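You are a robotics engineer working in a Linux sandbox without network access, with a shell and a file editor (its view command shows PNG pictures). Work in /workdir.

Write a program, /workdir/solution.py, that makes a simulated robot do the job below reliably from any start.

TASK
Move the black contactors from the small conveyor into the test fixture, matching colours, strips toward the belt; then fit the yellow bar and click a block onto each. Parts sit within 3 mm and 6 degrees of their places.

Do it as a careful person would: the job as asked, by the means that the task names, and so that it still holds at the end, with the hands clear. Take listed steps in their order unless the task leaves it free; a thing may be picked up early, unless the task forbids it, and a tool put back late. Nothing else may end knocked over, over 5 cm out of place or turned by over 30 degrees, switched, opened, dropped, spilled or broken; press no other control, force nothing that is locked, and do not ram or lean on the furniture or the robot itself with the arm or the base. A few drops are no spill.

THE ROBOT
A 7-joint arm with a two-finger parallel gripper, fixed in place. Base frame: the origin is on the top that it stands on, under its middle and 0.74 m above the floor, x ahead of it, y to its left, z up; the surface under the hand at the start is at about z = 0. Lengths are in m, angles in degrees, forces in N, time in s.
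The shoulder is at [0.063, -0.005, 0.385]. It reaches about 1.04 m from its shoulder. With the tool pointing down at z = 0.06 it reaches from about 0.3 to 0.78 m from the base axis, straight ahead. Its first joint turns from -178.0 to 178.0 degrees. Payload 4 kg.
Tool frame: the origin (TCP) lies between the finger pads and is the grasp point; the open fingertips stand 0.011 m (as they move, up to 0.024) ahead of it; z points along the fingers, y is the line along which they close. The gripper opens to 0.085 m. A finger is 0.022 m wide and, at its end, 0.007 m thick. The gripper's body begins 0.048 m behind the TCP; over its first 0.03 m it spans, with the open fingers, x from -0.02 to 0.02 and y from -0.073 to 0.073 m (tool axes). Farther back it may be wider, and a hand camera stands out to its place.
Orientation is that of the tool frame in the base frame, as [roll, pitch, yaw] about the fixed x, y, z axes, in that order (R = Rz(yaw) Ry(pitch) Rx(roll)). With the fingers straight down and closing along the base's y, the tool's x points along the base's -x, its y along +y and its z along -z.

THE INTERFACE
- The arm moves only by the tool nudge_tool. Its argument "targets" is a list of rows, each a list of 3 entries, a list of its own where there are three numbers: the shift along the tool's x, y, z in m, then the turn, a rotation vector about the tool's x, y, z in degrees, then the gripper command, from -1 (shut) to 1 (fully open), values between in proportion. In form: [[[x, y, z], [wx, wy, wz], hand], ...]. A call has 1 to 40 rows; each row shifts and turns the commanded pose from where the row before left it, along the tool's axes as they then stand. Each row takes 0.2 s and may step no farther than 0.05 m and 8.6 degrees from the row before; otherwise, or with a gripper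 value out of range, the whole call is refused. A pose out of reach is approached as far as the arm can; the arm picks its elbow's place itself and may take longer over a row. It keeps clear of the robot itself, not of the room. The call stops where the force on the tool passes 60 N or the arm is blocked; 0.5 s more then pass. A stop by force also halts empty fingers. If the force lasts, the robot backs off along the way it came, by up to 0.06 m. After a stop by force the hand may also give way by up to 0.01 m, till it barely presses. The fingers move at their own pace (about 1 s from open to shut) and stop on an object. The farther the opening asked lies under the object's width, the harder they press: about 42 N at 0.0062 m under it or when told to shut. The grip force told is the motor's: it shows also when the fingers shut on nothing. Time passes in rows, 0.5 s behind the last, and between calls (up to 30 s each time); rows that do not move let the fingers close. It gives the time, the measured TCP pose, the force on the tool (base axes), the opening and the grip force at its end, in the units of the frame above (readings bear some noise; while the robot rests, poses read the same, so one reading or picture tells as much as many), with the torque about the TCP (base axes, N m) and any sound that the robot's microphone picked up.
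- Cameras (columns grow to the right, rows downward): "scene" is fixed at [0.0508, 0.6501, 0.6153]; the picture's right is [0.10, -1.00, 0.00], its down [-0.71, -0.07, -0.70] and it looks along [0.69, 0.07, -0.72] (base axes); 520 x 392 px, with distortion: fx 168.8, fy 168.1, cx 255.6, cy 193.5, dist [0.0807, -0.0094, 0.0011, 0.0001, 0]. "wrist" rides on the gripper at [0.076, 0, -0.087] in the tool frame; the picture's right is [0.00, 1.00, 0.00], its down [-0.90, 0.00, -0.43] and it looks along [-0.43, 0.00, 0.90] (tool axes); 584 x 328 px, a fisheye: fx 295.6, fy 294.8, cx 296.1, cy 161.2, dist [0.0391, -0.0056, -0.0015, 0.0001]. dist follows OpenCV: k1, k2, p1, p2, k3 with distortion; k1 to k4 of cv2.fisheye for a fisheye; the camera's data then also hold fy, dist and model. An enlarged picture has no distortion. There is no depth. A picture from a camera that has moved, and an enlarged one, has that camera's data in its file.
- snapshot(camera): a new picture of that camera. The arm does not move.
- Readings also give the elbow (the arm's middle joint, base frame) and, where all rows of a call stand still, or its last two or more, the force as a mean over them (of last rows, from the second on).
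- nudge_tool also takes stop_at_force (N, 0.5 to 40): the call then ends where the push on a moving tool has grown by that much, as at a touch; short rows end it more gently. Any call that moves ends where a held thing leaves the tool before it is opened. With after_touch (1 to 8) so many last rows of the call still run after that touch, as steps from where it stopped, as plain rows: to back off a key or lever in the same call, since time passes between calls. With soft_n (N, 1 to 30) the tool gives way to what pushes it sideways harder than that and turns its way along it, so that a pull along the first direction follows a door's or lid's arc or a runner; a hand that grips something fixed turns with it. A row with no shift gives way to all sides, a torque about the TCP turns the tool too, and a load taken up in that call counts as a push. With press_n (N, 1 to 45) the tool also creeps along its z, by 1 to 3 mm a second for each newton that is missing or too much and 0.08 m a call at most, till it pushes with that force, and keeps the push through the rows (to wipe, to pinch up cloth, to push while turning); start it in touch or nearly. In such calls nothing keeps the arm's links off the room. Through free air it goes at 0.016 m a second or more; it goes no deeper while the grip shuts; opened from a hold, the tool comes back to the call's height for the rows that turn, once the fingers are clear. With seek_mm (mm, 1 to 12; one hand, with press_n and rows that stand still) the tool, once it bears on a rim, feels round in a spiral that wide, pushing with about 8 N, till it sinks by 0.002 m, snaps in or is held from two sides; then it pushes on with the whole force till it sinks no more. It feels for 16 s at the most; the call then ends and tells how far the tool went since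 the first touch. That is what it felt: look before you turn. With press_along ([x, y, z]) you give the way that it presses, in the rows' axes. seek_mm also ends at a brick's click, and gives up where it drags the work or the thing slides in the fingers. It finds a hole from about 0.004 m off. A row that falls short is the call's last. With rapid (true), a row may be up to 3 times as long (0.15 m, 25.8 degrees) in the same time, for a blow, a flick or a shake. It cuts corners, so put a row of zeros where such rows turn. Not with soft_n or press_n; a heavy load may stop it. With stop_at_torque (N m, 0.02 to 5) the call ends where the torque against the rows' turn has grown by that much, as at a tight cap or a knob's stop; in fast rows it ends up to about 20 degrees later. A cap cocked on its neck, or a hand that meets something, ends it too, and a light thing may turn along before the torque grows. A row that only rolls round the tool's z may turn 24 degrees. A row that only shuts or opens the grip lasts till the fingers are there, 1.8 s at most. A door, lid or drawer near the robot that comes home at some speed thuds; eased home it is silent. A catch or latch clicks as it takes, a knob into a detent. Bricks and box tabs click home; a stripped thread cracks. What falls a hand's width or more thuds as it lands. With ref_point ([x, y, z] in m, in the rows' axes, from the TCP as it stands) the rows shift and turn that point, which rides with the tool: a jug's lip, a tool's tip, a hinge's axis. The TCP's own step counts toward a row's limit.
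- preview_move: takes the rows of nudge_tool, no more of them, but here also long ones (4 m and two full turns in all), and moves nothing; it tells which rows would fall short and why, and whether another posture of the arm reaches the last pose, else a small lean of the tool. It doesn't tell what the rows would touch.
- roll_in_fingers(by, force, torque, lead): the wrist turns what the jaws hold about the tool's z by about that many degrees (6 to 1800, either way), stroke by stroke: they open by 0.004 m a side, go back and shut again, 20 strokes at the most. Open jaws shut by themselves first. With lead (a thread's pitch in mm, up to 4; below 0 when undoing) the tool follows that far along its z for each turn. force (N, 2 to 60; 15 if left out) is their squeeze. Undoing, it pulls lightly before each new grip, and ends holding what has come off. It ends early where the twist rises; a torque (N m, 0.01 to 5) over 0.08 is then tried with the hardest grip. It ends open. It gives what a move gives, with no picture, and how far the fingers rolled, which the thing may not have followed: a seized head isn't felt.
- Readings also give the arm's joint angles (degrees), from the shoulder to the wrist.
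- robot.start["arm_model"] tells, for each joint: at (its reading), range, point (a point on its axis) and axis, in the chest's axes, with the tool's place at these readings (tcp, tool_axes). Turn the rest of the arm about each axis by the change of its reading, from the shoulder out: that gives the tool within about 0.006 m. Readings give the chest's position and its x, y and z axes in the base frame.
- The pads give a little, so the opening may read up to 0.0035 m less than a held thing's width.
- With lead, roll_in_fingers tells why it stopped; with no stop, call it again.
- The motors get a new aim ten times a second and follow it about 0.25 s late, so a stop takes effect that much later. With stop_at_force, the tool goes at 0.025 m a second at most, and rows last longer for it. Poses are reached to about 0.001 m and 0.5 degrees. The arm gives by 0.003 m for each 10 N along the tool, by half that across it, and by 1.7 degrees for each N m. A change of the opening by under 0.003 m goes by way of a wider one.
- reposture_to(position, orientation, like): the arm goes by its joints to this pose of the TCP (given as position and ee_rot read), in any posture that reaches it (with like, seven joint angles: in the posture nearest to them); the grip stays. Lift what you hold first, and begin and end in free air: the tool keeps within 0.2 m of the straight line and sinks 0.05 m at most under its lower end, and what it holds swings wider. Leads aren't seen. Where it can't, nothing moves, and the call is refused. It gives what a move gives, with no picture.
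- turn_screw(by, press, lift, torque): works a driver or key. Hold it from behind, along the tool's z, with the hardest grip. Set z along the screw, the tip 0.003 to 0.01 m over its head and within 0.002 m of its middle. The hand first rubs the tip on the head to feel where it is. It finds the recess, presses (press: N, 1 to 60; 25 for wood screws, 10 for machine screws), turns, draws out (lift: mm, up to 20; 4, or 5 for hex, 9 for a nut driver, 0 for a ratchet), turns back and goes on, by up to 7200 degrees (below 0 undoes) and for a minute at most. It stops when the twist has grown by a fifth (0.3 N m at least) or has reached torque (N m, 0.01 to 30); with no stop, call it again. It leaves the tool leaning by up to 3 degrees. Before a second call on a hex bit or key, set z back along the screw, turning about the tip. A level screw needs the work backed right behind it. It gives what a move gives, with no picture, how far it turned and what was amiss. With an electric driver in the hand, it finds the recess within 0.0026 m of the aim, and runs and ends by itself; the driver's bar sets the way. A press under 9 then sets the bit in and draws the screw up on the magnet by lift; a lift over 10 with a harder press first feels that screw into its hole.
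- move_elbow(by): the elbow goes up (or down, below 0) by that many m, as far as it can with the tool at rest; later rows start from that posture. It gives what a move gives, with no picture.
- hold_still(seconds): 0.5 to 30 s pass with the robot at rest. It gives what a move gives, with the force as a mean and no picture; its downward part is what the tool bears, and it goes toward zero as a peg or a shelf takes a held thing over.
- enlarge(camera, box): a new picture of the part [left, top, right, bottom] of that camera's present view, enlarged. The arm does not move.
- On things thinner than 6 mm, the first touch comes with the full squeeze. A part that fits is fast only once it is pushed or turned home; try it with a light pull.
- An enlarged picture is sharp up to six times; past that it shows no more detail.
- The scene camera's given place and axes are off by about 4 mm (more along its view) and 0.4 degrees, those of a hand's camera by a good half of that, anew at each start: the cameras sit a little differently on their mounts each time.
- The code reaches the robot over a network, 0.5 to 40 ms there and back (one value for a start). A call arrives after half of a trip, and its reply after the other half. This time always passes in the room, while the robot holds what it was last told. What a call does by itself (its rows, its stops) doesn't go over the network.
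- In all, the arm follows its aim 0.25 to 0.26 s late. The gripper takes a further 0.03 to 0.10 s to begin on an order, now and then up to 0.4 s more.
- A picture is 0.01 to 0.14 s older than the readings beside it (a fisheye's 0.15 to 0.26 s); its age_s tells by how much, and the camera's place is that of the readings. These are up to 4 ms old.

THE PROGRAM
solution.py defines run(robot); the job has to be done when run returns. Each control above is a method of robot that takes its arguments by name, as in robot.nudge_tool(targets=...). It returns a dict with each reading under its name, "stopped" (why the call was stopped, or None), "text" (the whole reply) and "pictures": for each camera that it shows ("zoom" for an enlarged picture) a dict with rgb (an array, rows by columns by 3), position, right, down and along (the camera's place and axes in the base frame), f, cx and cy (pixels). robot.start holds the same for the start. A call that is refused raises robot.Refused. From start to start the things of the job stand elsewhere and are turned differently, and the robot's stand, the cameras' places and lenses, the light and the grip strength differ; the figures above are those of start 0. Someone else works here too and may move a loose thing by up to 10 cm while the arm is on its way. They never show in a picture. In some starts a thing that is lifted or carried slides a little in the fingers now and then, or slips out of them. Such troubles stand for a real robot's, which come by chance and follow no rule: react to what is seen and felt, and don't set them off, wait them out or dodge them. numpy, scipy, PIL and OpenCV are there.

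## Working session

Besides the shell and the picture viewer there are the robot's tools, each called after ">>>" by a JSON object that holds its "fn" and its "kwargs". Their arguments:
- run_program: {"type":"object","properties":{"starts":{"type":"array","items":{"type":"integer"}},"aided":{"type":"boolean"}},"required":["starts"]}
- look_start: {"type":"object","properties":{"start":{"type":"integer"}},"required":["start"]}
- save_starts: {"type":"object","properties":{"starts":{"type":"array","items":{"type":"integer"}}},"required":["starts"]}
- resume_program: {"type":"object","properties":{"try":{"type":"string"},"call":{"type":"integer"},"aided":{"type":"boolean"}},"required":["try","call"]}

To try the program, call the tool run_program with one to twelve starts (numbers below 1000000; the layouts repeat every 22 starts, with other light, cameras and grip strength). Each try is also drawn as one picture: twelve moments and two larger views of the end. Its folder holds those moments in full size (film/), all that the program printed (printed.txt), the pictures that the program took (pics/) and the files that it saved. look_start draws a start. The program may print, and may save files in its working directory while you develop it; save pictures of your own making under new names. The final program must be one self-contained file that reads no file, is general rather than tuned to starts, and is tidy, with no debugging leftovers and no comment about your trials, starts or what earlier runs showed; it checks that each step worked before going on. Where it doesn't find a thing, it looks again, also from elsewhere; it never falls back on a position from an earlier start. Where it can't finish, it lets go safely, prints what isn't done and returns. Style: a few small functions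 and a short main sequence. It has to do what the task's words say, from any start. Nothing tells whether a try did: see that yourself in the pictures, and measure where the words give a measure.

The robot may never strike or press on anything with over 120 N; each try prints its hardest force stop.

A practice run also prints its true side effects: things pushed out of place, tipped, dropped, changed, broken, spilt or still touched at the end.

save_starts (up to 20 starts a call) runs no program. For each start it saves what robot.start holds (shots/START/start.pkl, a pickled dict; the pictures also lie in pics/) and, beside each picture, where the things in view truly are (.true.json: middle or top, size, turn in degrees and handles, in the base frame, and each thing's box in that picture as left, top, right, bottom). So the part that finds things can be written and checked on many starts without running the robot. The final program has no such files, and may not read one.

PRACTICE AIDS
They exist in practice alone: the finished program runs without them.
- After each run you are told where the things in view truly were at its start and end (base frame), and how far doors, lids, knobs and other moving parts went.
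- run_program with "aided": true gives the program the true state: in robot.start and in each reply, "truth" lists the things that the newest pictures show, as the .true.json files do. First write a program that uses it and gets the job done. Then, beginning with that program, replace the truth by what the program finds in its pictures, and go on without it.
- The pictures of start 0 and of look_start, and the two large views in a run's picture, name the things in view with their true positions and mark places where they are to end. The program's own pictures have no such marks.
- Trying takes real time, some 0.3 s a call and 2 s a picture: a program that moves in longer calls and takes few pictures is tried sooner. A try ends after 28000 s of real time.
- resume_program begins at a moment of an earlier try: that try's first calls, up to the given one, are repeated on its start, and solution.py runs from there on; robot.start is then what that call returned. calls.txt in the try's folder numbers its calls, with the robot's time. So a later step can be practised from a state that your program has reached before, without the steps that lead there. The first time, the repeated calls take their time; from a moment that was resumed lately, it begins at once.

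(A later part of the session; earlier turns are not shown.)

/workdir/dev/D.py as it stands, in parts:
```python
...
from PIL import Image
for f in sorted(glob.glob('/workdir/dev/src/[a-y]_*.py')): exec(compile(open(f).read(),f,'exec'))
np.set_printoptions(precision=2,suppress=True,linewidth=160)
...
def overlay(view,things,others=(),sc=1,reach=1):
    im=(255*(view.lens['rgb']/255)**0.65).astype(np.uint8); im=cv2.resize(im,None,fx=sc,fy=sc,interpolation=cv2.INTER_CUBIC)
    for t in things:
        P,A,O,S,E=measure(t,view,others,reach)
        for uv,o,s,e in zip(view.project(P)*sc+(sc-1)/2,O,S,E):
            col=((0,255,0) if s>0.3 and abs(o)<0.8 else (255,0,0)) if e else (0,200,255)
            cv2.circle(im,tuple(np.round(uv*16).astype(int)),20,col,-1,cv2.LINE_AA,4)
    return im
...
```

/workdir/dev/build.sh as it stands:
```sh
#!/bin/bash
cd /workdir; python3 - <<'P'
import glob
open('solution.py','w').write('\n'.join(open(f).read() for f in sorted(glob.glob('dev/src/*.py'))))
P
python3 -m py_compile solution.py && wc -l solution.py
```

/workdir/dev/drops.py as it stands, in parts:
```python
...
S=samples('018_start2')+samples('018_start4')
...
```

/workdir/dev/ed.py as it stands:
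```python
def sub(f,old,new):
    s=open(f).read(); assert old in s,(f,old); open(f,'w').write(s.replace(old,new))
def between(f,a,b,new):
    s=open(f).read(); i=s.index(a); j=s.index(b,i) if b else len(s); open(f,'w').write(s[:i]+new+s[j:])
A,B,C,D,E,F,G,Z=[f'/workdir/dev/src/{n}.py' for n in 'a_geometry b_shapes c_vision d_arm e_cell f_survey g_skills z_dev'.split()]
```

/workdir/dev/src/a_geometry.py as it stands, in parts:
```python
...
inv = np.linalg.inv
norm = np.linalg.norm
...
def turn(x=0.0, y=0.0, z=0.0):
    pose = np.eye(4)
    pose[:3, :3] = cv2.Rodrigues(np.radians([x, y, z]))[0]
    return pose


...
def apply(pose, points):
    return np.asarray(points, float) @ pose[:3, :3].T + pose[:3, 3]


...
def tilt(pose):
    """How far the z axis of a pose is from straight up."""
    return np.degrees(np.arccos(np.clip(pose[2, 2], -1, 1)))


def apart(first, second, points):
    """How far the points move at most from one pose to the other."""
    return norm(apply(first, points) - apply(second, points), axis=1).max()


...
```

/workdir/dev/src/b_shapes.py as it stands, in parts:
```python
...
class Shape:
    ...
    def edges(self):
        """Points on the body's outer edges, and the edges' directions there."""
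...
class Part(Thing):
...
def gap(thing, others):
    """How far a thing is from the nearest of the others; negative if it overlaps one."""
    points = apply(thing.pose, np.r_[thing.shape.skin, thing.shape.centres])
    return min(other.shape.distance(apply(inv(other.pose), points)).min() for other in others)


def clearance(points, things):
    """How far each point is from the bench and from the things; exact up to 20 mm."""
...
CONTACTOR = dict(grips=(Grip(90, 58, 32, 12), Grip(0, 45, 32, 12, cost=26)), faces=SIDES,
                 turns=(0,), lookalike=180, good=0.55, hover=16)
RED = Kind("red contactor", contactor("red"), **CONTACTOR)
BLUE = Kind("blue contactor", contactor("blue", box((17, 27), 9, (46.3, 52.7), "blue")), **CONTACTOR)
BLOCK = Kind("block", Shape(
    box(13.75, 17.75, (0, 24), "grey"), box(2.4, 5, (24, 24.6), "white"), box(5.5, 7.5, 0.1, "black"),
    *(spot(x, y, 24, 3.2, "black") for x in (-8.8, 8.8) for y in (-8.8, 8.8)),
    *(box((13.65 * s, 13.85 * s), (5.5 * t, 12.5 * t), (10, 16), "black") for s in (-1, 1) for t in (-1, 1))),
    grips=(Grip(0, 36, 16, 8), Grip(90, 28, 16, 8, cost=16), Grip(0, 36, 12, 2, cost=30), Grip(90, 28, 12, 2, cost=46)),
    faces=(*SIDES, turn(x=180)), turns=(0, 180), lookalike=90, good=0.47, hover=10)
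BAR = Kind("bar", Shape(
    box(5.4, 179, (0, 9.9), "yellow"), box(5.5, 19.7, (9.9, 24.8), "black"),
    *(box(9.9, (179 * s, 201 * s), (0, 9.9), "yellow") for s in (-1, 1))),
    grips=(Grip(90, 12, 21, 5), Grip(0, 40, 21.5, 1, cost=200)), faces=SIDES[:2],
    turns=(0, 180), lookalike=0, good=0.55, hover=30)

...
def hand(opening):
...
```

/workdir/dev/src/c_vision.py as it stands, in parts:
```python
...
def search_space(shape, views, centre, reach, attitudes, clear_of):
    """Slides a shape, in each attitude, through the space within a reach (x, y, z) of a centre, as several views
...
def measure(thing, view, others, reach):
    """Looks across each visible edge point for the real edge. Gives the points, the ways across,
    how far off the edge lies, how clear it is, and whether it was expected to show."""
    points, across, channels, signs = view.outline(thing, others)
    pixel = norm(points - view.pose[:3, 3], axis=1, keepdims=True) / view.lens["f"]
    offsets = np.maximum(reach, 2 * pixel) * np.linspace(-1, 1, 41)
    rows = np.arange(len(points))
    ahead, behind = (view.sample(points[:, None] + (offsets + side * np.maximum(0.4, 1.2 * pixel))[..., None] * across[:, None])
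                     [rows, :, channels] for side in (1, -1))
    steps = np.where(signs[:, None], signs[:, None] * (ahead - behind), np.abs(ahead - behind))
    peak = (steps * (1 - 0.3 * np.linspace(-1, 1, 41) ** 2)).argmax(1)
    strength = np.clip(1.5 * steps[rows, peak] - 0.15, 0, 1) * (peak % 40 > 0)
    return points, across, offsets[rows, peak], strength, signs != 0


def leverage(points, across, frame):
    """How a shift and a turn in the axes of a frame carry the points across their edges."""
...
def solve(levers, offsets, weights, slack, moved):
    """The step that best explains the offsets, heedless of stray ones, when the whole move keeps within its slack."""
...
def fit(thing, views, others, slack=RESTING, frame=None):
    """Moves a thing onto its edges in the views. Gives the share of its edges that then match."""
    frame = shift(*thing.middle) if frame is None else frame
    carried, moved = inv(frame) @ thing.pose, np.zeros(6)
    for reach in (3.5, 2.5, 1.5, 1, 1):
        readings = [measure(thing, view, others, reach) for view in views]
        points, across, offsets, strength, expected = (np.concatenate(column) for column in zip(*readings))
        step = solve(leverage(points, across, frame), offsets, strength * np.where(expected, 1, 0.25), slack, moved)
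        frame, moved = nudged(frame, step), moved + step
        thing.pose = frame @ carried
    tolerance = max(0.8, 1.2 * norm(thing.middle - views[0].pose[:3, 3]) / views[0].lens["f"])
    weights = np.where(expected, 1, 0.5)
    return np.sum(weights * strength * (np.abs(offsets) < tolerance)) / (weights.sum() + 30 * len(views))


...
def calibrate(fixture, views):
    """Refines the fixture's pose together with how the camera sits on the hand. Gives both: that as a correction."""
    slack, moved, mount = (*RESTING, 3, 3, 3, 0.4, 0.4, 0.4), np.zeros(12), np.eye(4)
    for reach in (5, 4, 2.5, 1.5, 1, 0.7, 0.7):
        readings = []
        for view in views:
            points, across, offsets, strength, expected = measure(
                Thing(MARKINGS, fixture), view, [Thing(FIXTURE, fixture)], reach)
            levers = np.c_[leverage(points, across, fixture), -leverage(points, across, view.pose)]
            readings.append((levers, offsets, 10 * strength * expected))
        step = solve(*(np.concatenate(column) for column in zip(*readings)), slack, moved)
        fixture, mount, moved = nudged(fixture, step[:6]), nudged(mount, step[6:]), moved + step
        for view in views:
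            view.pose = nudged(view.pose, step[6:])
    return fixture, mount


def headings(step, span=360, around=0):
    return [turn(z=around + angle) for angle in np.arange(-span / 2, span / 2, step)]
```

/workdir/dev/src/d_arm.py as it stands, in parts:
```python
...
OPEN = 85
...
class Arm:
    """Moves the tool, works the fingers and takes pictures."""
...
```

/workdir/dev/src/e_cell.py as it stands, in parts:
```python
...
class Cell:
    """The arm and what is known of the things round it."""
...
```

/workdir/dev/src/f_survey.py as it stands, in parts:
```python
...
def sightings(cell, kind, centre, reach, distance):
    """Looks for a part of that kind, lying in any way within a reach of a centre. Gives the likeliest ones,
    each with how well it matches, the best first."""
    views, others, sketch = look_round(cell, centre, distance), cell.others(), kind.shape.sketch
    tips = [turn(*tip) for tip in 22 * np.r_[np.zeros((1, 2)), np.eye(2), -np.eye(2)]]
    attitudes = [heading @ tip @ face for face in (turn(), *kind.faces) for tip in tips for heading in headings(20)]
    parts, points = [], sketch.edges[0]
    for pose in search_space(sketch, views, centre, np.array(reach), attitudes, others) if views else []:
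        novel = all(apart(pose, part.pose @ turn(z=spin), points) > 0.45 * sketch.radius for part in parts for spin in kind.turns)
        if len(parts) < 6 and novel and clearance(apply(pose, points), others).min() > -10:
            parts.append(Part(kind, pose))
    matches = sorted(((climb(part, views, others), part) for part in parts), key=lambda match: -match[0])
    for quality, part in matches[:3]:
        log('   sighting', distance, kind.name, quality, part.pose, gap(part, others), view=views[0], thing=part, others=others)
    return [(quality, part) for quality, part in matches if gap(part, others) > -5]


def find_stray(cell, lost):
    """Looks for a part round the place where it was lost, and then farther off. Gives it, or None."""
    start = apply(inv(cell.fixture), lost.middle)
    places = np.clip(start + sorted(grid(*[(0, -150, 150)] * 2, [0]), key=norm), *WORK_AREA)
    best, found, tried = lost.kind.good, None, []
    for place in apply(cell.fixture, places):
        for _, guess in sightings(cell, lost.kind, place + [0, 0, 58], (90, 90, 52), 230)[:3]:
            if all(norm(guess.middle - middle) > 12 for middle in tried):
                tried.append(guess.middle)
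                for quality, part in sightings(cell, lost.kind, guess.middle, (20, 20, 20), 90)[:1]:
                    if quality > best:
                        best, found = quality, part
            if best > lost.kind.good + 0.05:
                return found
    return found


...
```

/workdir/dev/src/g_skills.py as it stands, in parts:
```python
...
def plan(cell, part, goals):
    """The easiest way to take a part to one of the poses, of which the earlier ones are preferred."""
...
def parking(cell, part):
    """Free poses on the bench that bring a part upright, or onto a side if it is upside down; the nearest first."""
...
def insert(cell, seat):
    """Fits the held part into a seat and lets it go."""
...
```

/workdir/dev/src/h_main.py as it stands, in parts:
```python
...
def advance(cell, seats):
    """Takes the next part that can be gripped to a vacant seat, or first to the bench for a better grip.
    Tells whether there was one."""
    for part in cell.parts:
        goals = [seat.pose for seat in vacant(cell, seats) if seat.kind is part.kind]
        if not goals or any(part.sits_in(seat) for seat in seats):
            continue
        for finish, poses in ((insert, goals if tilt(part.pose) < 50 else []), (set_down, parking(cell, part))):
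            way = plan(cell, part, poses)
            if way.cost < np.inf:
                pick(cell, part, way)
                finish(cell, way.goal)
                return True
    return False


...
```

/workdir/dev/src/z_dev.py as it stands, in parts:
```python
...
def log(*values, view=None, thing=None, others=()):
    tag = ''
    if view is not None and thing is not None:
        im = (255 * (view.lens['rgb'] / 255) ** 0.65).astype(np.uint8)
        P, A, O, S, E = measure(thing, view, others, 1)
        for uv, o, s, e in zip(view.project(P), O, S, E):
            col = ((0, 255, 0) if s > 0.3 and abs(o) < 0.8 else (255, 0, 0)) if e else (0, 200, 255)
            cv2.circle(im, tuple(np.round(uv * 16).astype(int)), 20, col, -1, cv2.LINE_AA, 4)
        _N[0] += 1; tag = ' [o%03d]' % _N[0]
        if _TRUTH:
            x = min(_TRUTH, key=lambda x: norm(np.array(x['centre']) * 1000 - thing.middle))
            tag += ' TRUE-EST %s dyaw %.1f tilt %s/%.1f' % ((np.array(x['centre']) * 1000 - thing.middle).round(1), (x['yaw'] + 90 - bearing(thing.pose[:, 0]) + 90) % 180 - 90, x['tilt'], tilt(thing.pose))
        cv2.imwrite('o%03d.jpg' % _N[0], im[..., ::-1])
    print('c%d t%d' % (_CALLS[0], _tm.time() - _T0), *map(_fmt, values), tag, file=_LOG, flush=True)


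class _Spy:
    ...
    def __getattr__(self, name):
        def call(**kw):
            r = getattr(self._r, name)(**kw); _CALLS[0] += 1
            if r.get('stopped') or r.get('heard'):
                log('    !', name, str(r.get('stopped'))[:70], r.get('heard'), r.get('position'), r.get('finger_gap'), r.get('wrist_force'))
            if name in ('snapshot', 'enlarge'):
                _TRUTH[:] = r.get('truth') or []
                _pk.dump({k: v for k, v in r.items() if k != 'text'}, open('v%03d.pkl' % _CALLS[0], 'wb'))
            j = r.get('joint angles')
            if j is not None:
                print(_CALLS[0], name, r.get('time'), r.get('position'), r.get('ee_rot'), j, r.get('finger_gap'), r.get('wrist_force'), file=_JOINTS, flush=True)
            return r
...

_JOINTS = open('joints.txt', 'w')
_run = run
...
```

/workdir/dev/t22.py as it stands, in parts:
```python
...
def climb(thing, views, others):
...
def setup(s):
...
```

```bash
cd /workdir && cat > /tmp/e6.py <<'E'
import sys; sys.path.insert(0,'/workdir/dev')
from ed import *
sub(C,'''    how far off the edge lies, how clear it is, and whether it was expected to show."""''','''    how far off the edge lies, how clear it is, and how much it tells: most where a colour ends, least within one."""''')
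sub(C,'''strength, signs != 0


def leverage''','''strength, np.select([signs == 0, channels == 0], [0.5, 1], 2.5)


def leverage''')
sub(C,'''        points, across, offsets, strength, expected = (np.concatenate(column) for column in zip(*readings))
        step = solve(leverage(points, across, frame), offsets, strength * np.where(expected, 1, 0.25), slack, moved)''','''        points, across, offsets, strength, weights = (np.concatenate(column) for column in zip(*readings))
        step = solve(leverage(points, across, frame), offsets, strength * np.minimum(weights, 1) ** 2, slack, moved)''')
sub(C,'''    weights = np.where(expected, 1, 0.5)
''','')
sub(C,'''strength, expected = measure(''','''strength, weights = measure(''')
sub(C,'''10 * strength * expected))''','''10 * strength * (weights >= 1)))''')
sub(B,'lookalike=180, good=0.55','lookalike=180, good=0.6')
sub(Z,'if e else (0, 200, 255)','if e >= 1 else (0, 200, 255)')
sub('/workdir/dev/D.py','if e else (0,200,255)','if e>=1 else (0,200,255)')
E
python3 /tmp/e6.py; cat > dev/t34.py <<'E'
from drops import *
from t22 import setup
def sight(kind,views,centre,reach,others,K=6):
    sketch=kind.shape.sketch
    tips = [turn(*tip) for tip in 22 * np.r_[np.zeros((1, 2)), np.eye(2), -np.eye(2)]]
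    attitudes = [heading @ tip @ face for face in (turn(), *kind.faces) for tip in tips for heading in headings(20)]
    parts, points = [], sketch.edges[0]
    for pose in search_space(sketch, views, centre, np.array(reach), attitudes, others):
        novel = all(apart(pose, part.pose @ turn(z=spin), points) > 0.45 * sketch.radius for part in parts for spin in kind.turns)
        if len(parts) < K and novel and clearance(apply(pose, points), others).min() > -10:
            parts.append(Part(kind, pose))
    return sorted(((climb(part, views, others), r, part) for r,part in enumerate(parts)), key=lambda match: -match[0])
if __name__=='__main__':
  mode=sys.argv[1]
  for i in map(int,sys.argv[2:]):
    s=S[i]; far,near,others=setup(s); true=np.array(s['true']['centre'])*1000; kind=s['kind']
    if mode=='far': res=sight(kind,far,s['where']*[1,1,0]+[0,0,58],(90,90,52),others)
    else: res=sight(kind,near,true+np.random.default_rng(i).uniform(-10,10,3),(20,20,20),others)
    print(i,kind.name[:5],'tilt',s['true']['tilt'],' | '.join('%.2f#%d d%.0f t%.0f g%.0f'%(q,r,norm(th.middle-true),tilt(th.pose),gap(th,others)) for q,r,th in res[:4]),flush=True)
    pickle.dump([(r[0],r[-1].pose) for r in res],open(f'/workdir/dev/cache_{mode}{i}.pkl','wb'))
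E
export OMP_NUM_THREADS=1; (python3 dev/t34.py far $(seq 0 20) > /tmp/far.txt 2>&1 &) ; timeout 570 python3 dev/t34.py near $(seq 0 20); cat /tmp/far.txt
```

```text
0 blue  tilt 64 0.75#4 d1 t64 g1 | 0.75#0 d1 t64 g1 | 0.44#1 d1 t64 g2 | 0.38#3 d5 t91 g-1
1 red c tilt 0 0.76#2 d2 t5 g-3 | 0.76#3 d2 t5 g-3 | 0.76#0 d2 t5 g-3 | 0.75#1 d2 t5 g-3
2 blue  tilt 96 0.68#3 d1 t96 g-0 | 0.67#1 d1 t96 g-0 | 0.67#4 d1 t96 g-0 | 0.34#2 d7 t103 g-10
3 red c tilt 32 0.72#0 d2 t32 g-1 | 0.58#1 d4 t121 g-1 | 0.46#2 d3 t32 g-1 | 0.42#3 d9 t50 g-1
4 red c tilt 8 0.84#4 d0 t7 g0 | 0.84#0 d0 t7 g0 | 0.83#3 d0 t7 g0 | 0.55#2 d4 t95 g0
5 block tilt 180 0.49#3 d1 t178 g66 | 0.49#0 d1 t179 g66 | 0.49#2 d1 t178 g66 | 0.49#1 d1 t178 g66
6 block tilt 180 0.41#4 d1 t175 g5 | 0.35#0 d6 t154 g-1 | 0.34#5 d19 t88 g7 | 0.32#3 d19 t61 g-5
7 block tilt 180 0.46#0 d27 t66 g-5 | 0.40#5 d16 t97 g-5 | 0.39#3 d4 t164 g-4 | 0.39#1 d26 t67 g-2
8 block tilt 0 0.64#3 d1 t1 g15 | 0.64#0 d1 t1 g15 | 0.32#5 d2 t9 g16 | 0.28#2 d10 t92 g15
9 bar tilt 0 0.82#5 d1 t0 g2 | 0.82#0 d1 t0 g2 | 0.63#1 d46 t95 g2 | 0.60#2 d34 t94 g3
10 blue  tilt 83 0.79#0 d1 t83 g-0 | 0.78#1 d1 t83 g-0 | 0.48#3 d1 t85 g0 | 0.35#4 d8 t9 g4
11 red c tilt 21 0.83#2 d1 t19 g-1 | 0.83#0 d1 t19 g-1 | 0.47#4 d4 t101 g-3 | 0.46#1 d4 t101 g-3
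12 blue  tilt 90 0.70#0 d1 t90 g-1 | 0.39#1 d5 t98 g-4 | 0.39#2 d2 t92 g-1 | 0.38#5 d11 t114 g-9
0 blue  tilt 64 0.74#0 d2 t64 g-1 | 0.44#1 d15 t98 g6 | 0.43#2 d14 t97 g6 | 0.38#5 d2 t62 g2
1 red c tilt 0 0.78#2 d2 t6 g-3 | 0.61#0 d8 t19 g-5 | 0.59#1 d9 t18 g-5 | 0.48#3 d11 t88 g-5
2 blue  tilt 96 0.38#2 d54 t108 g-27 | 0.38#4 d135 t109 g-5 | 0.32#5 d8 t99 g-3 | 0.31#1 d53 t120 g-23
3 red c tilt 32 0.77#0 d2 t32 g-1 | 0.64#4 d6 t19 g-0 | 0.55#2 d7 t115 g-3 | 0.45#1 d10 t63 g0
4 red c tilt 8 0.79#2 d1 t8 g-1 | 0.79#3 d1 t8 g-1 | 0.78#0 d1 t8 g-1 | 0.61#1 d4 t13 g-2
5 block tilt 180 0.35#0 d2 t172 g65 | 0.33#1 d11 t94 g73 | 0.27#4 d7 t85 g61 | 0.26#3 d7 t160 g61
6 block tilt 180 0.49#5 d131 t88 g4 | 0.33#4 d128 t103 g19 | 0.33#1 d130 t102 g23 | 0.31#3 d131 t98 g19
7 block tilt 180 0.51#2 d4 t162 g-4 | 0.48#4 d2 t174 g-3 | 0.40#5 d33 t98 g-0 | 0.36#3 d51 t83 g-4
8 block tilt 0 0.56#4 d1 t0 g15 | 0.54#2 d2 t8 g15 | 0.54#0 d2 t8 g15 | 0.38#3 d2 t7 g17
9 bar tilt 0 0.91#0 d1 t0 g2 | 0.61#2 d92 t95 g3 | 0.58#1 d81 t94 g2 | 0.14#3 d75 t76 g-6
10 blue  tilt 83 0.67#3 d1 t84 g-1 | 0.66#2 d1 t84 g-1 | 0.66#0 d1 t84 g-1 | 0.52#1 d5 t87 g-3
```

```bash
cd /workdir && export OMP_NUM_THREADS=1; timeout 570 python3 dev/t34.py near $(seq 13 20); cat /tmp/far.txt | tail -10
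```

```text
13 red c tilt 72 0.79#5 d1 t72 g-0 | 0.68#0 d1 t72 g-1 | 0.51#2 d1 t73 g-0 | 0.40#1 d7 t86 g-1
14 red c tilt 90 0.64#0 d1 t91 g-1 | 0.64#5 d1 t91 g-1 | 0.45#1 d1 t92 g-1 | 0.39#2 d13 t91 g-5
15 block tilt 0 0.61#0 d1 t2 g28 | 0.61#3 d1 t1 g28 | 0.61#2 d1 t1 g28 | 0.36#1 d1 t177 g28
16 block tilt 90 0.53#0 d1 t90 g6 | 0.53#4 d1 t90 g6 | 0.33#1 d3 t81 g6 | 0.26#2 d13 t112 g11
17 block tilt 20 0.62#3 d1 t21 g0 | 0.62#2 d1 t21 g0 | 0.62#0 d1 t21 g0 | 0.37#1 d1 t20 g0
18 block tilt 90 0.58#3 d1 t90 g0 | 0.46#4 d17 t69 g-3 | 0.43#2 d15 t69 g-3 | 0.43#0 d29 t69 g-5
19 block tilt 90 0.53#0 d0 t91 g5 | 0.49#2 d1 t88 g5 | 0.34#5 d2 t88 g6 | 0.32#1 d3 t81 g5
20 bar tilt 0 0.82#0 d1 t1 g45 | 0.66#5 d42 t93 g45 | 0.59#3 d38 t93 g45 | 0.54#2 d24 t90 g45
8 block tilt 0 0.56#4 d1 t0 g15 | 0.54#2 d2 t8 g15 | 0.54#0 d2 t8 g15 | 0.38#3 d2 t7 g17
9 bar tilt 0 0.91#0 d1 t0 g2 | 0.61#2 d92 t95 g3 | 0.58#1 d81 t94 g2 | 0.14#3 d75 t76 g-6
10 blue  tilt 83 0.67#3 d1 t84 g-1 | 0.66#2 d1 t84 g-1 | 0.66#0 d1 t84 g-1 | 0.52#1 d5 t87 g-3
11 red c tilt 21 0.74#2 d2 t19 g-2 | 0.32#3 d15 t115 g-5 | 0.30#4 d15 t114 g-5 | 0.30#0 d91 t104 g-5
12 blue  tilt 90 0.62#0 d1 t90 g-1 | 0.32#1 d13 t104 g-3 | 0.29#4 d11 t110 g-8 | 0.26#2 d18 t114 g1
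13 red c tilt 72 0.70#2 d1 t72 g-1 | 0.69#0 d1 t72 g-1 | 0.50#3 d11 t22 g-2 | 0.44#5 d12 t122 g-2
14 red c tilt 90 0.61#0 d3 t90 g-4 | 0.44#1 d93 t95 g-5 | 0.39#3 d12 t93 g-5 | 0.31#5 d85 t83 g-5
15 block tilt 0 0.50#0 d1 t1 g29 | 0.50#1 d1 t1 g29 | 0.28#2 d4 t177 g28 | 0.27#4 d9 t160 g23
16 block tilt 90 0.36#3 d1 t87 g6 | 0.35#5 d4 t87 g6 | 0.30#2 d5 t80 g6 | 0.28#4 d9 t65 g-2
17 block tilt 20 0.52#4 d67 t96 g13 | 0.40#2 d87 t97 g-4 | 0.35#3 d54 t83 g-3 | 0.30#5 d69 t95 g3
```

```bash
cd /workdir && cat > /tmp/e7.py <<'E'
import sys; sys.path.insert(0,'/workdir/dev')
from ed import *
H='/workdir/dev/src/h_main.py'
sub(B,'lookalike=0, good=0.55','lookalike=0, good=0.65')
sub(F,'''        for _, guess in sightings(cell, lost.kind, place + [0, 0, 58], (90, 90, 52), 230)[:3]:
            if all(''','''        for likeness, guess in sightings(cell, lost.kind, place + [0, 0, 58], (90, 90, 52), 230)[:3]:
            if likeness > lost.kind.good / 2 and all(''')
sub(H,'''        for finish, poses in ((insert, goals if tilt(part.pose) < 50 else []), (set_down, parking(cell, part))):
            way = plan(cell, part, poses)
            if way.cost < np.inf:
                pick(cell, part, way)
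                finish(cell, way.goal)
                return True
''','''        finish, way = insert, plan(cell, part, goals if tilt(part.pose) < 50 else [])
        if way.cost == np.inf:
            finish, way = set_down, plan(cell, part, parking(cell, part))
        if way.cost < np.inf:
            pick(cell, part, way)
            finish(cell, way.goal)
            return True
''')
sub(Z,'''            r = getattr(self._r, name)(**kw); _CALLS[0] += 1
''','''            if name == 'nudge_tool':
                kw = _inject(kw)
            r = getattr(self._r, name)(**kw); _CALLS[0] += 1
''')
sub(Z,'''_JOINTS = open''','''_P_DROP = {'red contactor': 0.12, 'blue contactor': 0.12, 'bar': 0.7, 'block': 0.4}
_RNG = np.random.default_rng()
_STATE = {'cell': None, 'plan': None, 'count': 0}
_pick, _space, _init = pick, search_space, Cell.__init__


def _new_init(self, robot):
    _init(self, robot); _STATE['cell'] = self


Cell.__init__ = _new_init


def pick(cell, part, way):
    _STATE['plan'] = None
    if not _STATE.get('just') and _RNG.random() < _P_DROP[part.kind.name] and _STATE['count'] < 4:
        _STATE['plan'] = _RNG.uniform(0.0, 1.0)
    if tilt(part.pose) < 50:
        _STATE['just'] = False
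    _pick(cell, part, way)


def _inject(kw):
    cell = _STATE['cell']
    if cell is None or not cell.arm.holds or _STATE['plan'] is None or len(kw) > 1:
        return kw
    rows = kw['targets']
    if abs(rows[0][0][2] + 0.01) < 0.0025 and len(rows) <= 10 and abs(rows[0][0][0]) < 1e-4 and _STATE['plan'] > 0.12:
        return kw
    k = int(_STATE['plan'] * (len(rows) - 3)) if _STATE['plan'] > 0.12 else 3
    _STATE['plan'], _STATE['just'] = None, True
    _STATE['count'] += 1
    log('INJECT', cell.held.kind.name, k, len(rows))
    wide = min(1, rows[0][2] + 2 * 14 / OPEN)
    return {'targets': (rows[:k] + [[a, b, wide] for a, b, _ in rows[k:k + 4]])[-37:] + [[[0, 0, 0], [0, 0, 0], rows[0][2]]] * 3}


def _name(thing):
    return thing.kind.name if isinstance(thing, Part) else [k for k, v in globals().items() if v is thing.shape][0]


def search_space(shape, views, centre, reach, attitudes, clear_of):
    kind = [k.name for k in (RED, BLUE, BLOCK, BAR) if k.shape.sketch is shape][0]
    truth = {tuple(x['centre']): x for v in views for x in v.truth}
    _pk.dump(dict(kind=kind, views=[(v.lens, v.pose, v.hand.pose) for v in views], centre=centre, reach=reach, truth=list(truth.values()),
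                  others=[(_name(t), t.pose) for t in clear_of], fixture=_STATE['cell'].fixture), open('s%03d.pkl' % _CALLS[0], 'wb'))
    known = [t for t in clear_of if isinstance(t, Part)]
    log('   UNKNOWN', [(x['name'][:4], apply(inv(_STATE['cell'].fixture), np.array(x['centre']) * 1000).round().tolist(), x['tilt']) for x in truth.values()
                       if x['name'][:3] in ('min', 'low', 'cla', 'aux') and 'housing' not in x['name'] and all(norm(np.array(x['centre']) * 1000 - t.middle) > 6 for t in known)],
        'window', apply(inv(_STATE['cell'].fixture), centre).round().tolist(), len(views))
    return _space(shape, views, centre, reach, attitudes, clear_of)


_look = Arm.look


def _new_look(self, points=None):
    view = _look(self, points); view.truth = list(_TRUTH); return view


Arm.look = _new_look
_JOINTS = open''')
sub(F,'matches[:3]:\n        log(','matches[:2]:\n        log(')
E
python3 /tmp/e7.py; dev/build.sh
```

```text
1317 solution.py
```

>>> {"fn": "run_program", "kwargs": {"starts": [4,13,10,11,12,14], "aided": true}}

```text
start 4: the program ran to its end; ended at 843 s after 278 calls; force stops 0; side effects: none; picture: runs/021_start4/film.png
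truly, at the start (base frame, m): low volt contactor middle [0.42, 0.341, 0.091], turned -89.0 degrees; mini contactor middle [0.42, 0.423, 0.091], turned -91.0 degrees; low volt contactor middle [0.42, 0.505, 0.091], turned 91.0 degrees; mini contactor middle [0.421, 0.584, 0.091], turned -91.0 degrees; mini contactor middle [0.42, 0.669, 0.091], turned 89.0 degrees; clamping bar middle [0.188, 0.621, 0.013], turned -90.0 degrees; auxiliary block middle [0.173, 0.351, 0.012], turned -49.0 degrees; auxiliary block middle [0.207, 0.231, 0.012], turned -62.0 degrees; auxiliary block middle [0.276, 0.268, 0.012], turned -26.0 degrees; auxiliary block middle [0.226, 0.163, 0.012], turned -110.0 degrees; auxiliary block middle [0.475, 0.222, 0.012], turned -122.0 degrees
truly, at the end (base frame, m): low volt contactor middle [0.289, 0.608, 0.041], turned -90.0 degrees; mini contactor middle [0.29, 0.538, 0.041], turned -90.0 degrees; low volt contactor middle [0.29, 0.398, 0.041], turned -90.0 degrees; mini contactor middle [0.289, 0.678, 0.041], turned -90.0 degrees; mini contactor middle [0.289, 0.468, 0.041], turned -90.0 degrees; clamping bar middle [0.268, 0.537, 0.067], turned -90.0 degrees; auxiliary block middle [0.29, 0.398, 0.079], turned -90.0 degrees; auxiliary block middle [0.289, 0.468, 0.079], turned 90.0 degrees; auxiliary block middle [0.319, 0.341, 0.024], turned 142.0 degrees; auxiliary block middle [0.289, 0.608, 0.079], turned 90.0 degrees; auxiliary block middle [0.29, 0.538, 0.079], turned -90.0 degrees; leaflet middle [0.59, 0.53, 0.243], turned -90.0 degrees
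Trying again: a part slipped out of the fingers.
Done: loading the contactors.
Trying again: a part slipped out of the fingers.
Done: fitting the bar.
Trying again: a part slipped out of the fingers.
Not done: clicking on the blocks (not every place could be filled).

start 13: the program ran to its end; ended at 2804 s after 518 calls; force stops 0; side effects: none; picture: runs/021_start13/film.png
truly, at the start (base frame, m): low volt contactor middle [0.42, 0.341, 0.091], turned -89.0 degrees; mini contactor middle [0.419, 0.413, 0.091], turned -81.0 degrees; low volt contactor middle [0.417, 0.523, 0.091], turned 86.0 degrees; mini contactor middle [0.422, 0.59, 0.091], turned -87.0 degrees; mini contactor middle [0.42, 0.72, 0.091], turned 99.0 degrees; clamping bar middle [0.16, 0.587, 0.013], turned -92.0 degrees; auxiliary block middle [0.163, 0.281, 0.012], turned -109.0 degrees; auxiliary block middle [0.146, 0.202, 0.012], turned -61.0 degrees; auxiliary block middle [0.193, 0.349, 0.012], turned 16.0 degrees; auxiliary block middle [0.284, 0.266, 0.012], turned -126.0 degrees; auxiliary block middle [0.402, 0.242, 0.012], turned -112.0 degrees; contact carrier middle [0.365, -0.082, 0.017], turned -88.0 degrees; copper coil middle [0.28, -0.082, 0.012], turned -85.0 degrees
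truly, at the end (base frame, m): low volt contactor middle [0.131, 0.325, 0.029], turned 101.0 degrees; mini contactor middle [0.29, 0.538, 0.041], turned -91.0 degrees; low volt contactor middle [0.29, 0.608, 0.041], turned -90.0 degrees; mini contactor middle [0.29, 0.678, 0.041], turned -90.0 degrees; mini contactor middle [0.29, 0.468, 0.041], turned -90.0 degrees; clamping bar middle [0.16, 0.587, 0.013], turned -92.0 degrees; auxiliary block middle [0.152, 0.257, 0.012], turned -104.0 degrees; auxiliary block middle [0.146, 0.202, 0.012], turned -61.0 degrees; auxiliary block middle [0.19, 0.356, 0.012], turned 3.0 degrees; auxiliary block middle [0.267, 0.238, 0.012], turned -71.0 degrees; auxiliary block middle [0.402, 0.242, 0.012], turned -112.0 degrees; magnet core middle [0.205, -0.082, 0.015], turned -94.0 degrees; copper coil middle [0.28, -0.082, 0.012], turned -85.0 degrees; contact carrier middle [0.365, -0.082, 0.017], turned -88.0 degrees
Trying again: a part slipped out of the fingers.
Not done: loading the contactors, fitting the bar, clicking on the blocks (not every place could be filled).

start 10: the program ran to its end; ended at 1588 s after 368 calls; force stops 0; side effects: none; picture: runs/021_start10/film.png
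truly, at the start (base frame, m): low volt contactor middle [0.54, -0.053, 0.091], turned -135.0 degrees; mini contactor middle [0.591, -0.006, 0.091], turned -137.0 degrees; low volt contactor middle [0.654, 0.055, 0.091], turned 45.0 degrees; mini contactor middle [0.72, 0.121, 0.091], turned -135.0 degrees; mini contactor middle [0.77, 0.176, 0.091], turned 44.0 degrees; clamping bar middle [0.553, 0.289, 0.013], turned -130.0 degrees; auxiliary block middle [0.269, 0.128, 0.012], turned -157.0 degrees; auxiliary block middle [0.298, 0.064, 0.012], turned -157.0 degrees; auxiliary block middle [0.364, 0.116, 0.012], turned -85.0 degrees; auxiliary block middle [0.351, 0.041, 0.012], turned -147.0 degrees; auxiliary block middle [0.33, -0.068, 0.012], turned -166.0 degrees; leaflet middle [0.786, -0.042, 0.243], turned -135.0 degrees
truly, at the end (base frame, m): low volt contactor middle [0.636, 0.225, 0.041], turned -135.0 degrees; mini contactor middle [0.685, 0.274, 0.041], turned -135.0 degrees; low volt contactor middle [0.486, 0.076, 0.041], turned -135.0 degrees; mini contactor middle [0.586, 0.175, 0.041], turned -135.0 degrees; mini contactor middle [0.537, 0.126, 0.041], turned -135.0 degrees; clamping bar middle [0.57, 0.191, 0.067], turned -135.0 degrees; auxiliary block middle [0.636, 0.225, 0.079], turned -135.0 degrees; auxiliary block middle [0.537, 0.126, 0.079], turned -135.0 degrees; auxiliary block middle [0.586, 0.175, 0.079], turned -135.0 degrees; auxiliary block middle [0.486, 0.076, 0.079], turned 45.0 degrees; auxiliary block middle [0.685, 0.274, 0.079], turned -135.0 degrees; leaflet middle [0.786, -0.042, 0.243], turned -135.0 degrees
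Done: loading the contactors.
Done: fitting the bar.
Trying again: the fingers did not get hold of a block.
Trying again: a part slipped out of the fingers.
Done: clicking on the blocks.

start 11: the program ran to its end; ended at 2621 s after 550 calls; force stops 0; side effects: none; picture: runs/021_start11/film.png
truly, at the start (base frame, m): low volt contactor middle [0.42, 0.341, 0.091], turned -89.0 degrees; mini contactor middle [0.417, 0.43, 0.091], turned -92.0 degrees; low volt contactor middle [0.424, 0.496, 0.091], turned 91.0 degrees; mini contactor middle [0.42, 0.587, 0.091], turned -89.0 degrees; mini contactor middle [0.424, 0.692, 0.091], turned 89.0 degrees; clamping bar middle [0.153, 0.521, 0.013], turned -97.0 degrees; auxiliary block middle [0.076, 0.373, 0.012], turned -109.0 degrees; auxiliary block middle [0.228, 0.222, 0.012], turned -91.0 degrees; auxiliary block middle [0.158, 0.28, 0.012], turned 30.0 degrees; auxiliary block middle [0.279, 0.178, 0.012], turned -108.0 degrees; auxiliary block middle [0.376, 0.235, 0.012], turned -91.0 degrees
truly, at the end (base frame, m): low volt contactor middle [0.29, 0.608, 0.041], turned -90.0 degrees; mini contactor middle [0.289, 0.538, 0.041], turned -90.0 degrees; low volt contactor middle [0.29, 0.398, 0.041], turned -90.0 degrees; mini contactor middle [0.29, 0.679, 0.041], turned -90.0 degrees; mini contactor middle [0.29, 0.468, 0.041], turned -90.0 degrees; clamping bar middle [0.268, 0.537, 0.067], turned -90.0 degrees; auxiliary block middle [0.29, 0.679, 0.079], turned -90.0 degrees; auxiliary block middle [0.29, 0.608, 0.079], turned -90.0 degrees; auxiliary block middle [0.29, 0.468, 0.079], turned 90.0 degrees; auxiliary block middle [0.29, 0.398, 0.079], turned -90.0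 degrees; auxiliary block middle [0.348, 0.509, 0.014], turned 94.0 degrees; contact carrier middle [0.365, -0.082, 0.017], turned -88.0 degrees; leaflet middle [0.585, 0.523, 0.243], turned -90.0 degrees; copper coil middle [0.28, -0.082, 0.012], turned -85.0 degrees; magnet core middle [0.205, -0.082, 0.015], turned -94.0 degrees; upper housing middle [0.395, -0.197, 0.018], turned -93.0 degrees
Done: loading the contactors.
Trying again: a part slipped out of the fingers.
Done: fitting the bar.
Trying again: a part slipped out of the fingers.
Trying again: a part slipped out of the fingers.
Not done: clicking on the blocks (not every place could be filled).

start 12: the program ran to its end; ended at 1299 s after 384 calls; force stops 0; side effects: none; picture: runs/021_start12/film.png
truly, at the start (base frame, m): low volt contactor middle [0.42, 0.341, 0.091], turned -89.0 degrees; mini contactor middle [0.419, 0.433, 0.091], turned -83.0 degrees; low volt contactor middle [0.42, 0.505, 0.091], turned 91.0 degrees; mini contactor middle [0.42, 0.587, 0.091], turned -89.0 degrees; mini contactor middle [0.416, 0.68, 0.091], turned 92.0 degrees; clamping bar middle [0.141, 0.568, 0.013], turned -105.0 degrees; auxiliary block middle [0.134, 0.311, 0.012], turned -76.0 degrees; auxiliary block middle [0.171, 0.248, 0.012], turned -110.0 degrees; auxiliary block middle [0.202, 0.307, 0.012], turned -35.0 degrees; auxiliary block middle [0.359, 0.272, 0.012], turned -83.0 degrees; auxiliary block middle [0.301, 0.288, 0.012], turned -100.0 degrees; leaflet middle [0.585, 0.523, 0.243], turned -90.0 degrees
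truly, at the end (base frame, m): low volt contactor middle [0.158, 0.371, 0.029], turned 178.0 degrees; mini contactor middle [0.29, 0.539, 0.041], turned -90.0 degrees; low volt contactor middle [0.29, 0.398, 0.041], turned -90.0 degrees; mini contactor middle [0.338, 0.621, 0.049], turned -90.0 degrees; mini contactor middle [0.416, 0.68, 0.091], turned 92.0 degrees; clamping bar middle [0.141, 0.568, 0.013], turned -105.0 degrees; auxiliary block middle [0.134, 0.311, 0.012], turned -76.0 degrees; auxiliary block middle [0.171, 0.248, 0.012], turned -110.0 degrees; auxiliary block middle [0.202, 0.307, 0.012], turned -35.0 degrees; auxiliary block middle [0.359, 0.272, 0.012], turned -83.0 degrees; auxiliary block middle [0.301, 0.288, 0.012], turned -100.0 degrees; leaflet middle [0.585, 0.523, 0.243], turned -90.0 degrees
Trying again: a part slipped out of the fingers.
Trying again: a part slipped out of the fingers.
Trying again: a part slipped out of the fingers.
Trying again: a part slipped out of the fingers.
Trying again: a part slipped out of the fingers.
Not done: loading the contactors, fitting the bar, clicking on the blocks (not every place could be filled).

start 14: the program ran to its end; ended at 1380 s after 353 calls; force stops 0; side effects: none; picture: runs/021_start14/film.png
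truly, at the start (base frame, m): low volt contactor middle [0.341, -0.42, 0.091], turned -179.0 degrees; mini contactor middle [0.424, -0.418, 0.091], turned 175.0 degrees; low volt contactor middle [0.506, -0.419, 0.091], turned -4.0 degrees; mini contactor middle [0.587, -0.42, 0.091], turned -179.0 degrees; mini contactor middle [0.66, -0.421, 0.091], turned 1.0 degrees; clamping bar middle [0.548, -0.161, 0.013], turned 175.0 degrees; auxiliary block middle [0.377, -0.09, 0.012], turned -171.0 degrees; auxiliary block middle [0.309, -0.131, 0.012], turned 161.0 degrees; auxiliary block middle [0.26, -0.26, 0.012], turned -95.0 degrees; auxiliary block middle [0.276, -0.205, 0.012], turned 169.0 degrees; auxiliary block middle [0.295, -0.343, 0.012], turned -160.0 degrees; leaflet middle [0.518, -0.587, 0.243], turned 180.0 degrees
truly, at the end (base frame, m): low volt contactor middle [0.608, -0.29, 0.041], turned -180.0 degrees; mini contactor middle [0.678, -0.29, 0.041], turned -180.0 degrees; low volt contactor middle [0.397, -0.29, 0.041], turned 180.0 degrees; mini contactor middle [0.538, -0.29, 0.041], turned 180.0 degrees; mini contactor middle [0.468, -0.29, 0.041], turned -179.0 degrees; clamping bar middle [0.539, -0.268, 0.067], turned 180.0 degrees; auxiliary block middle [0.468, -0.29, 0.079], turned -180.0 degrees; auxiliary block middle [0.678, -0.29, 0.079], turned -180.0 degrees; auxiliary block middle [0.438, -0.183, 0.018], turned -89.0 degrees; auxiliary block middle [0.608, -0.29, 0.079], turned 0.0 degrees; auxiliary block middle [0.538, -0.29, 0.079], turned 180.0 degrees; leaflet middle [0.518, -0.587, 0.243], turned 180.0 degrees
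Trying again: the red contactor is not seen between the fingers.
Trying again: a part slipped out of the fingers.
Done: loading the contactors.
Trying again: a part slipped out of the fingers.
Done: fitting the bar.
Trying again: a part slipped out of the fingers.
Trying again: a part slipped out of the fingers.
Not done: clicking on the blocks (not every place could be filled).
```

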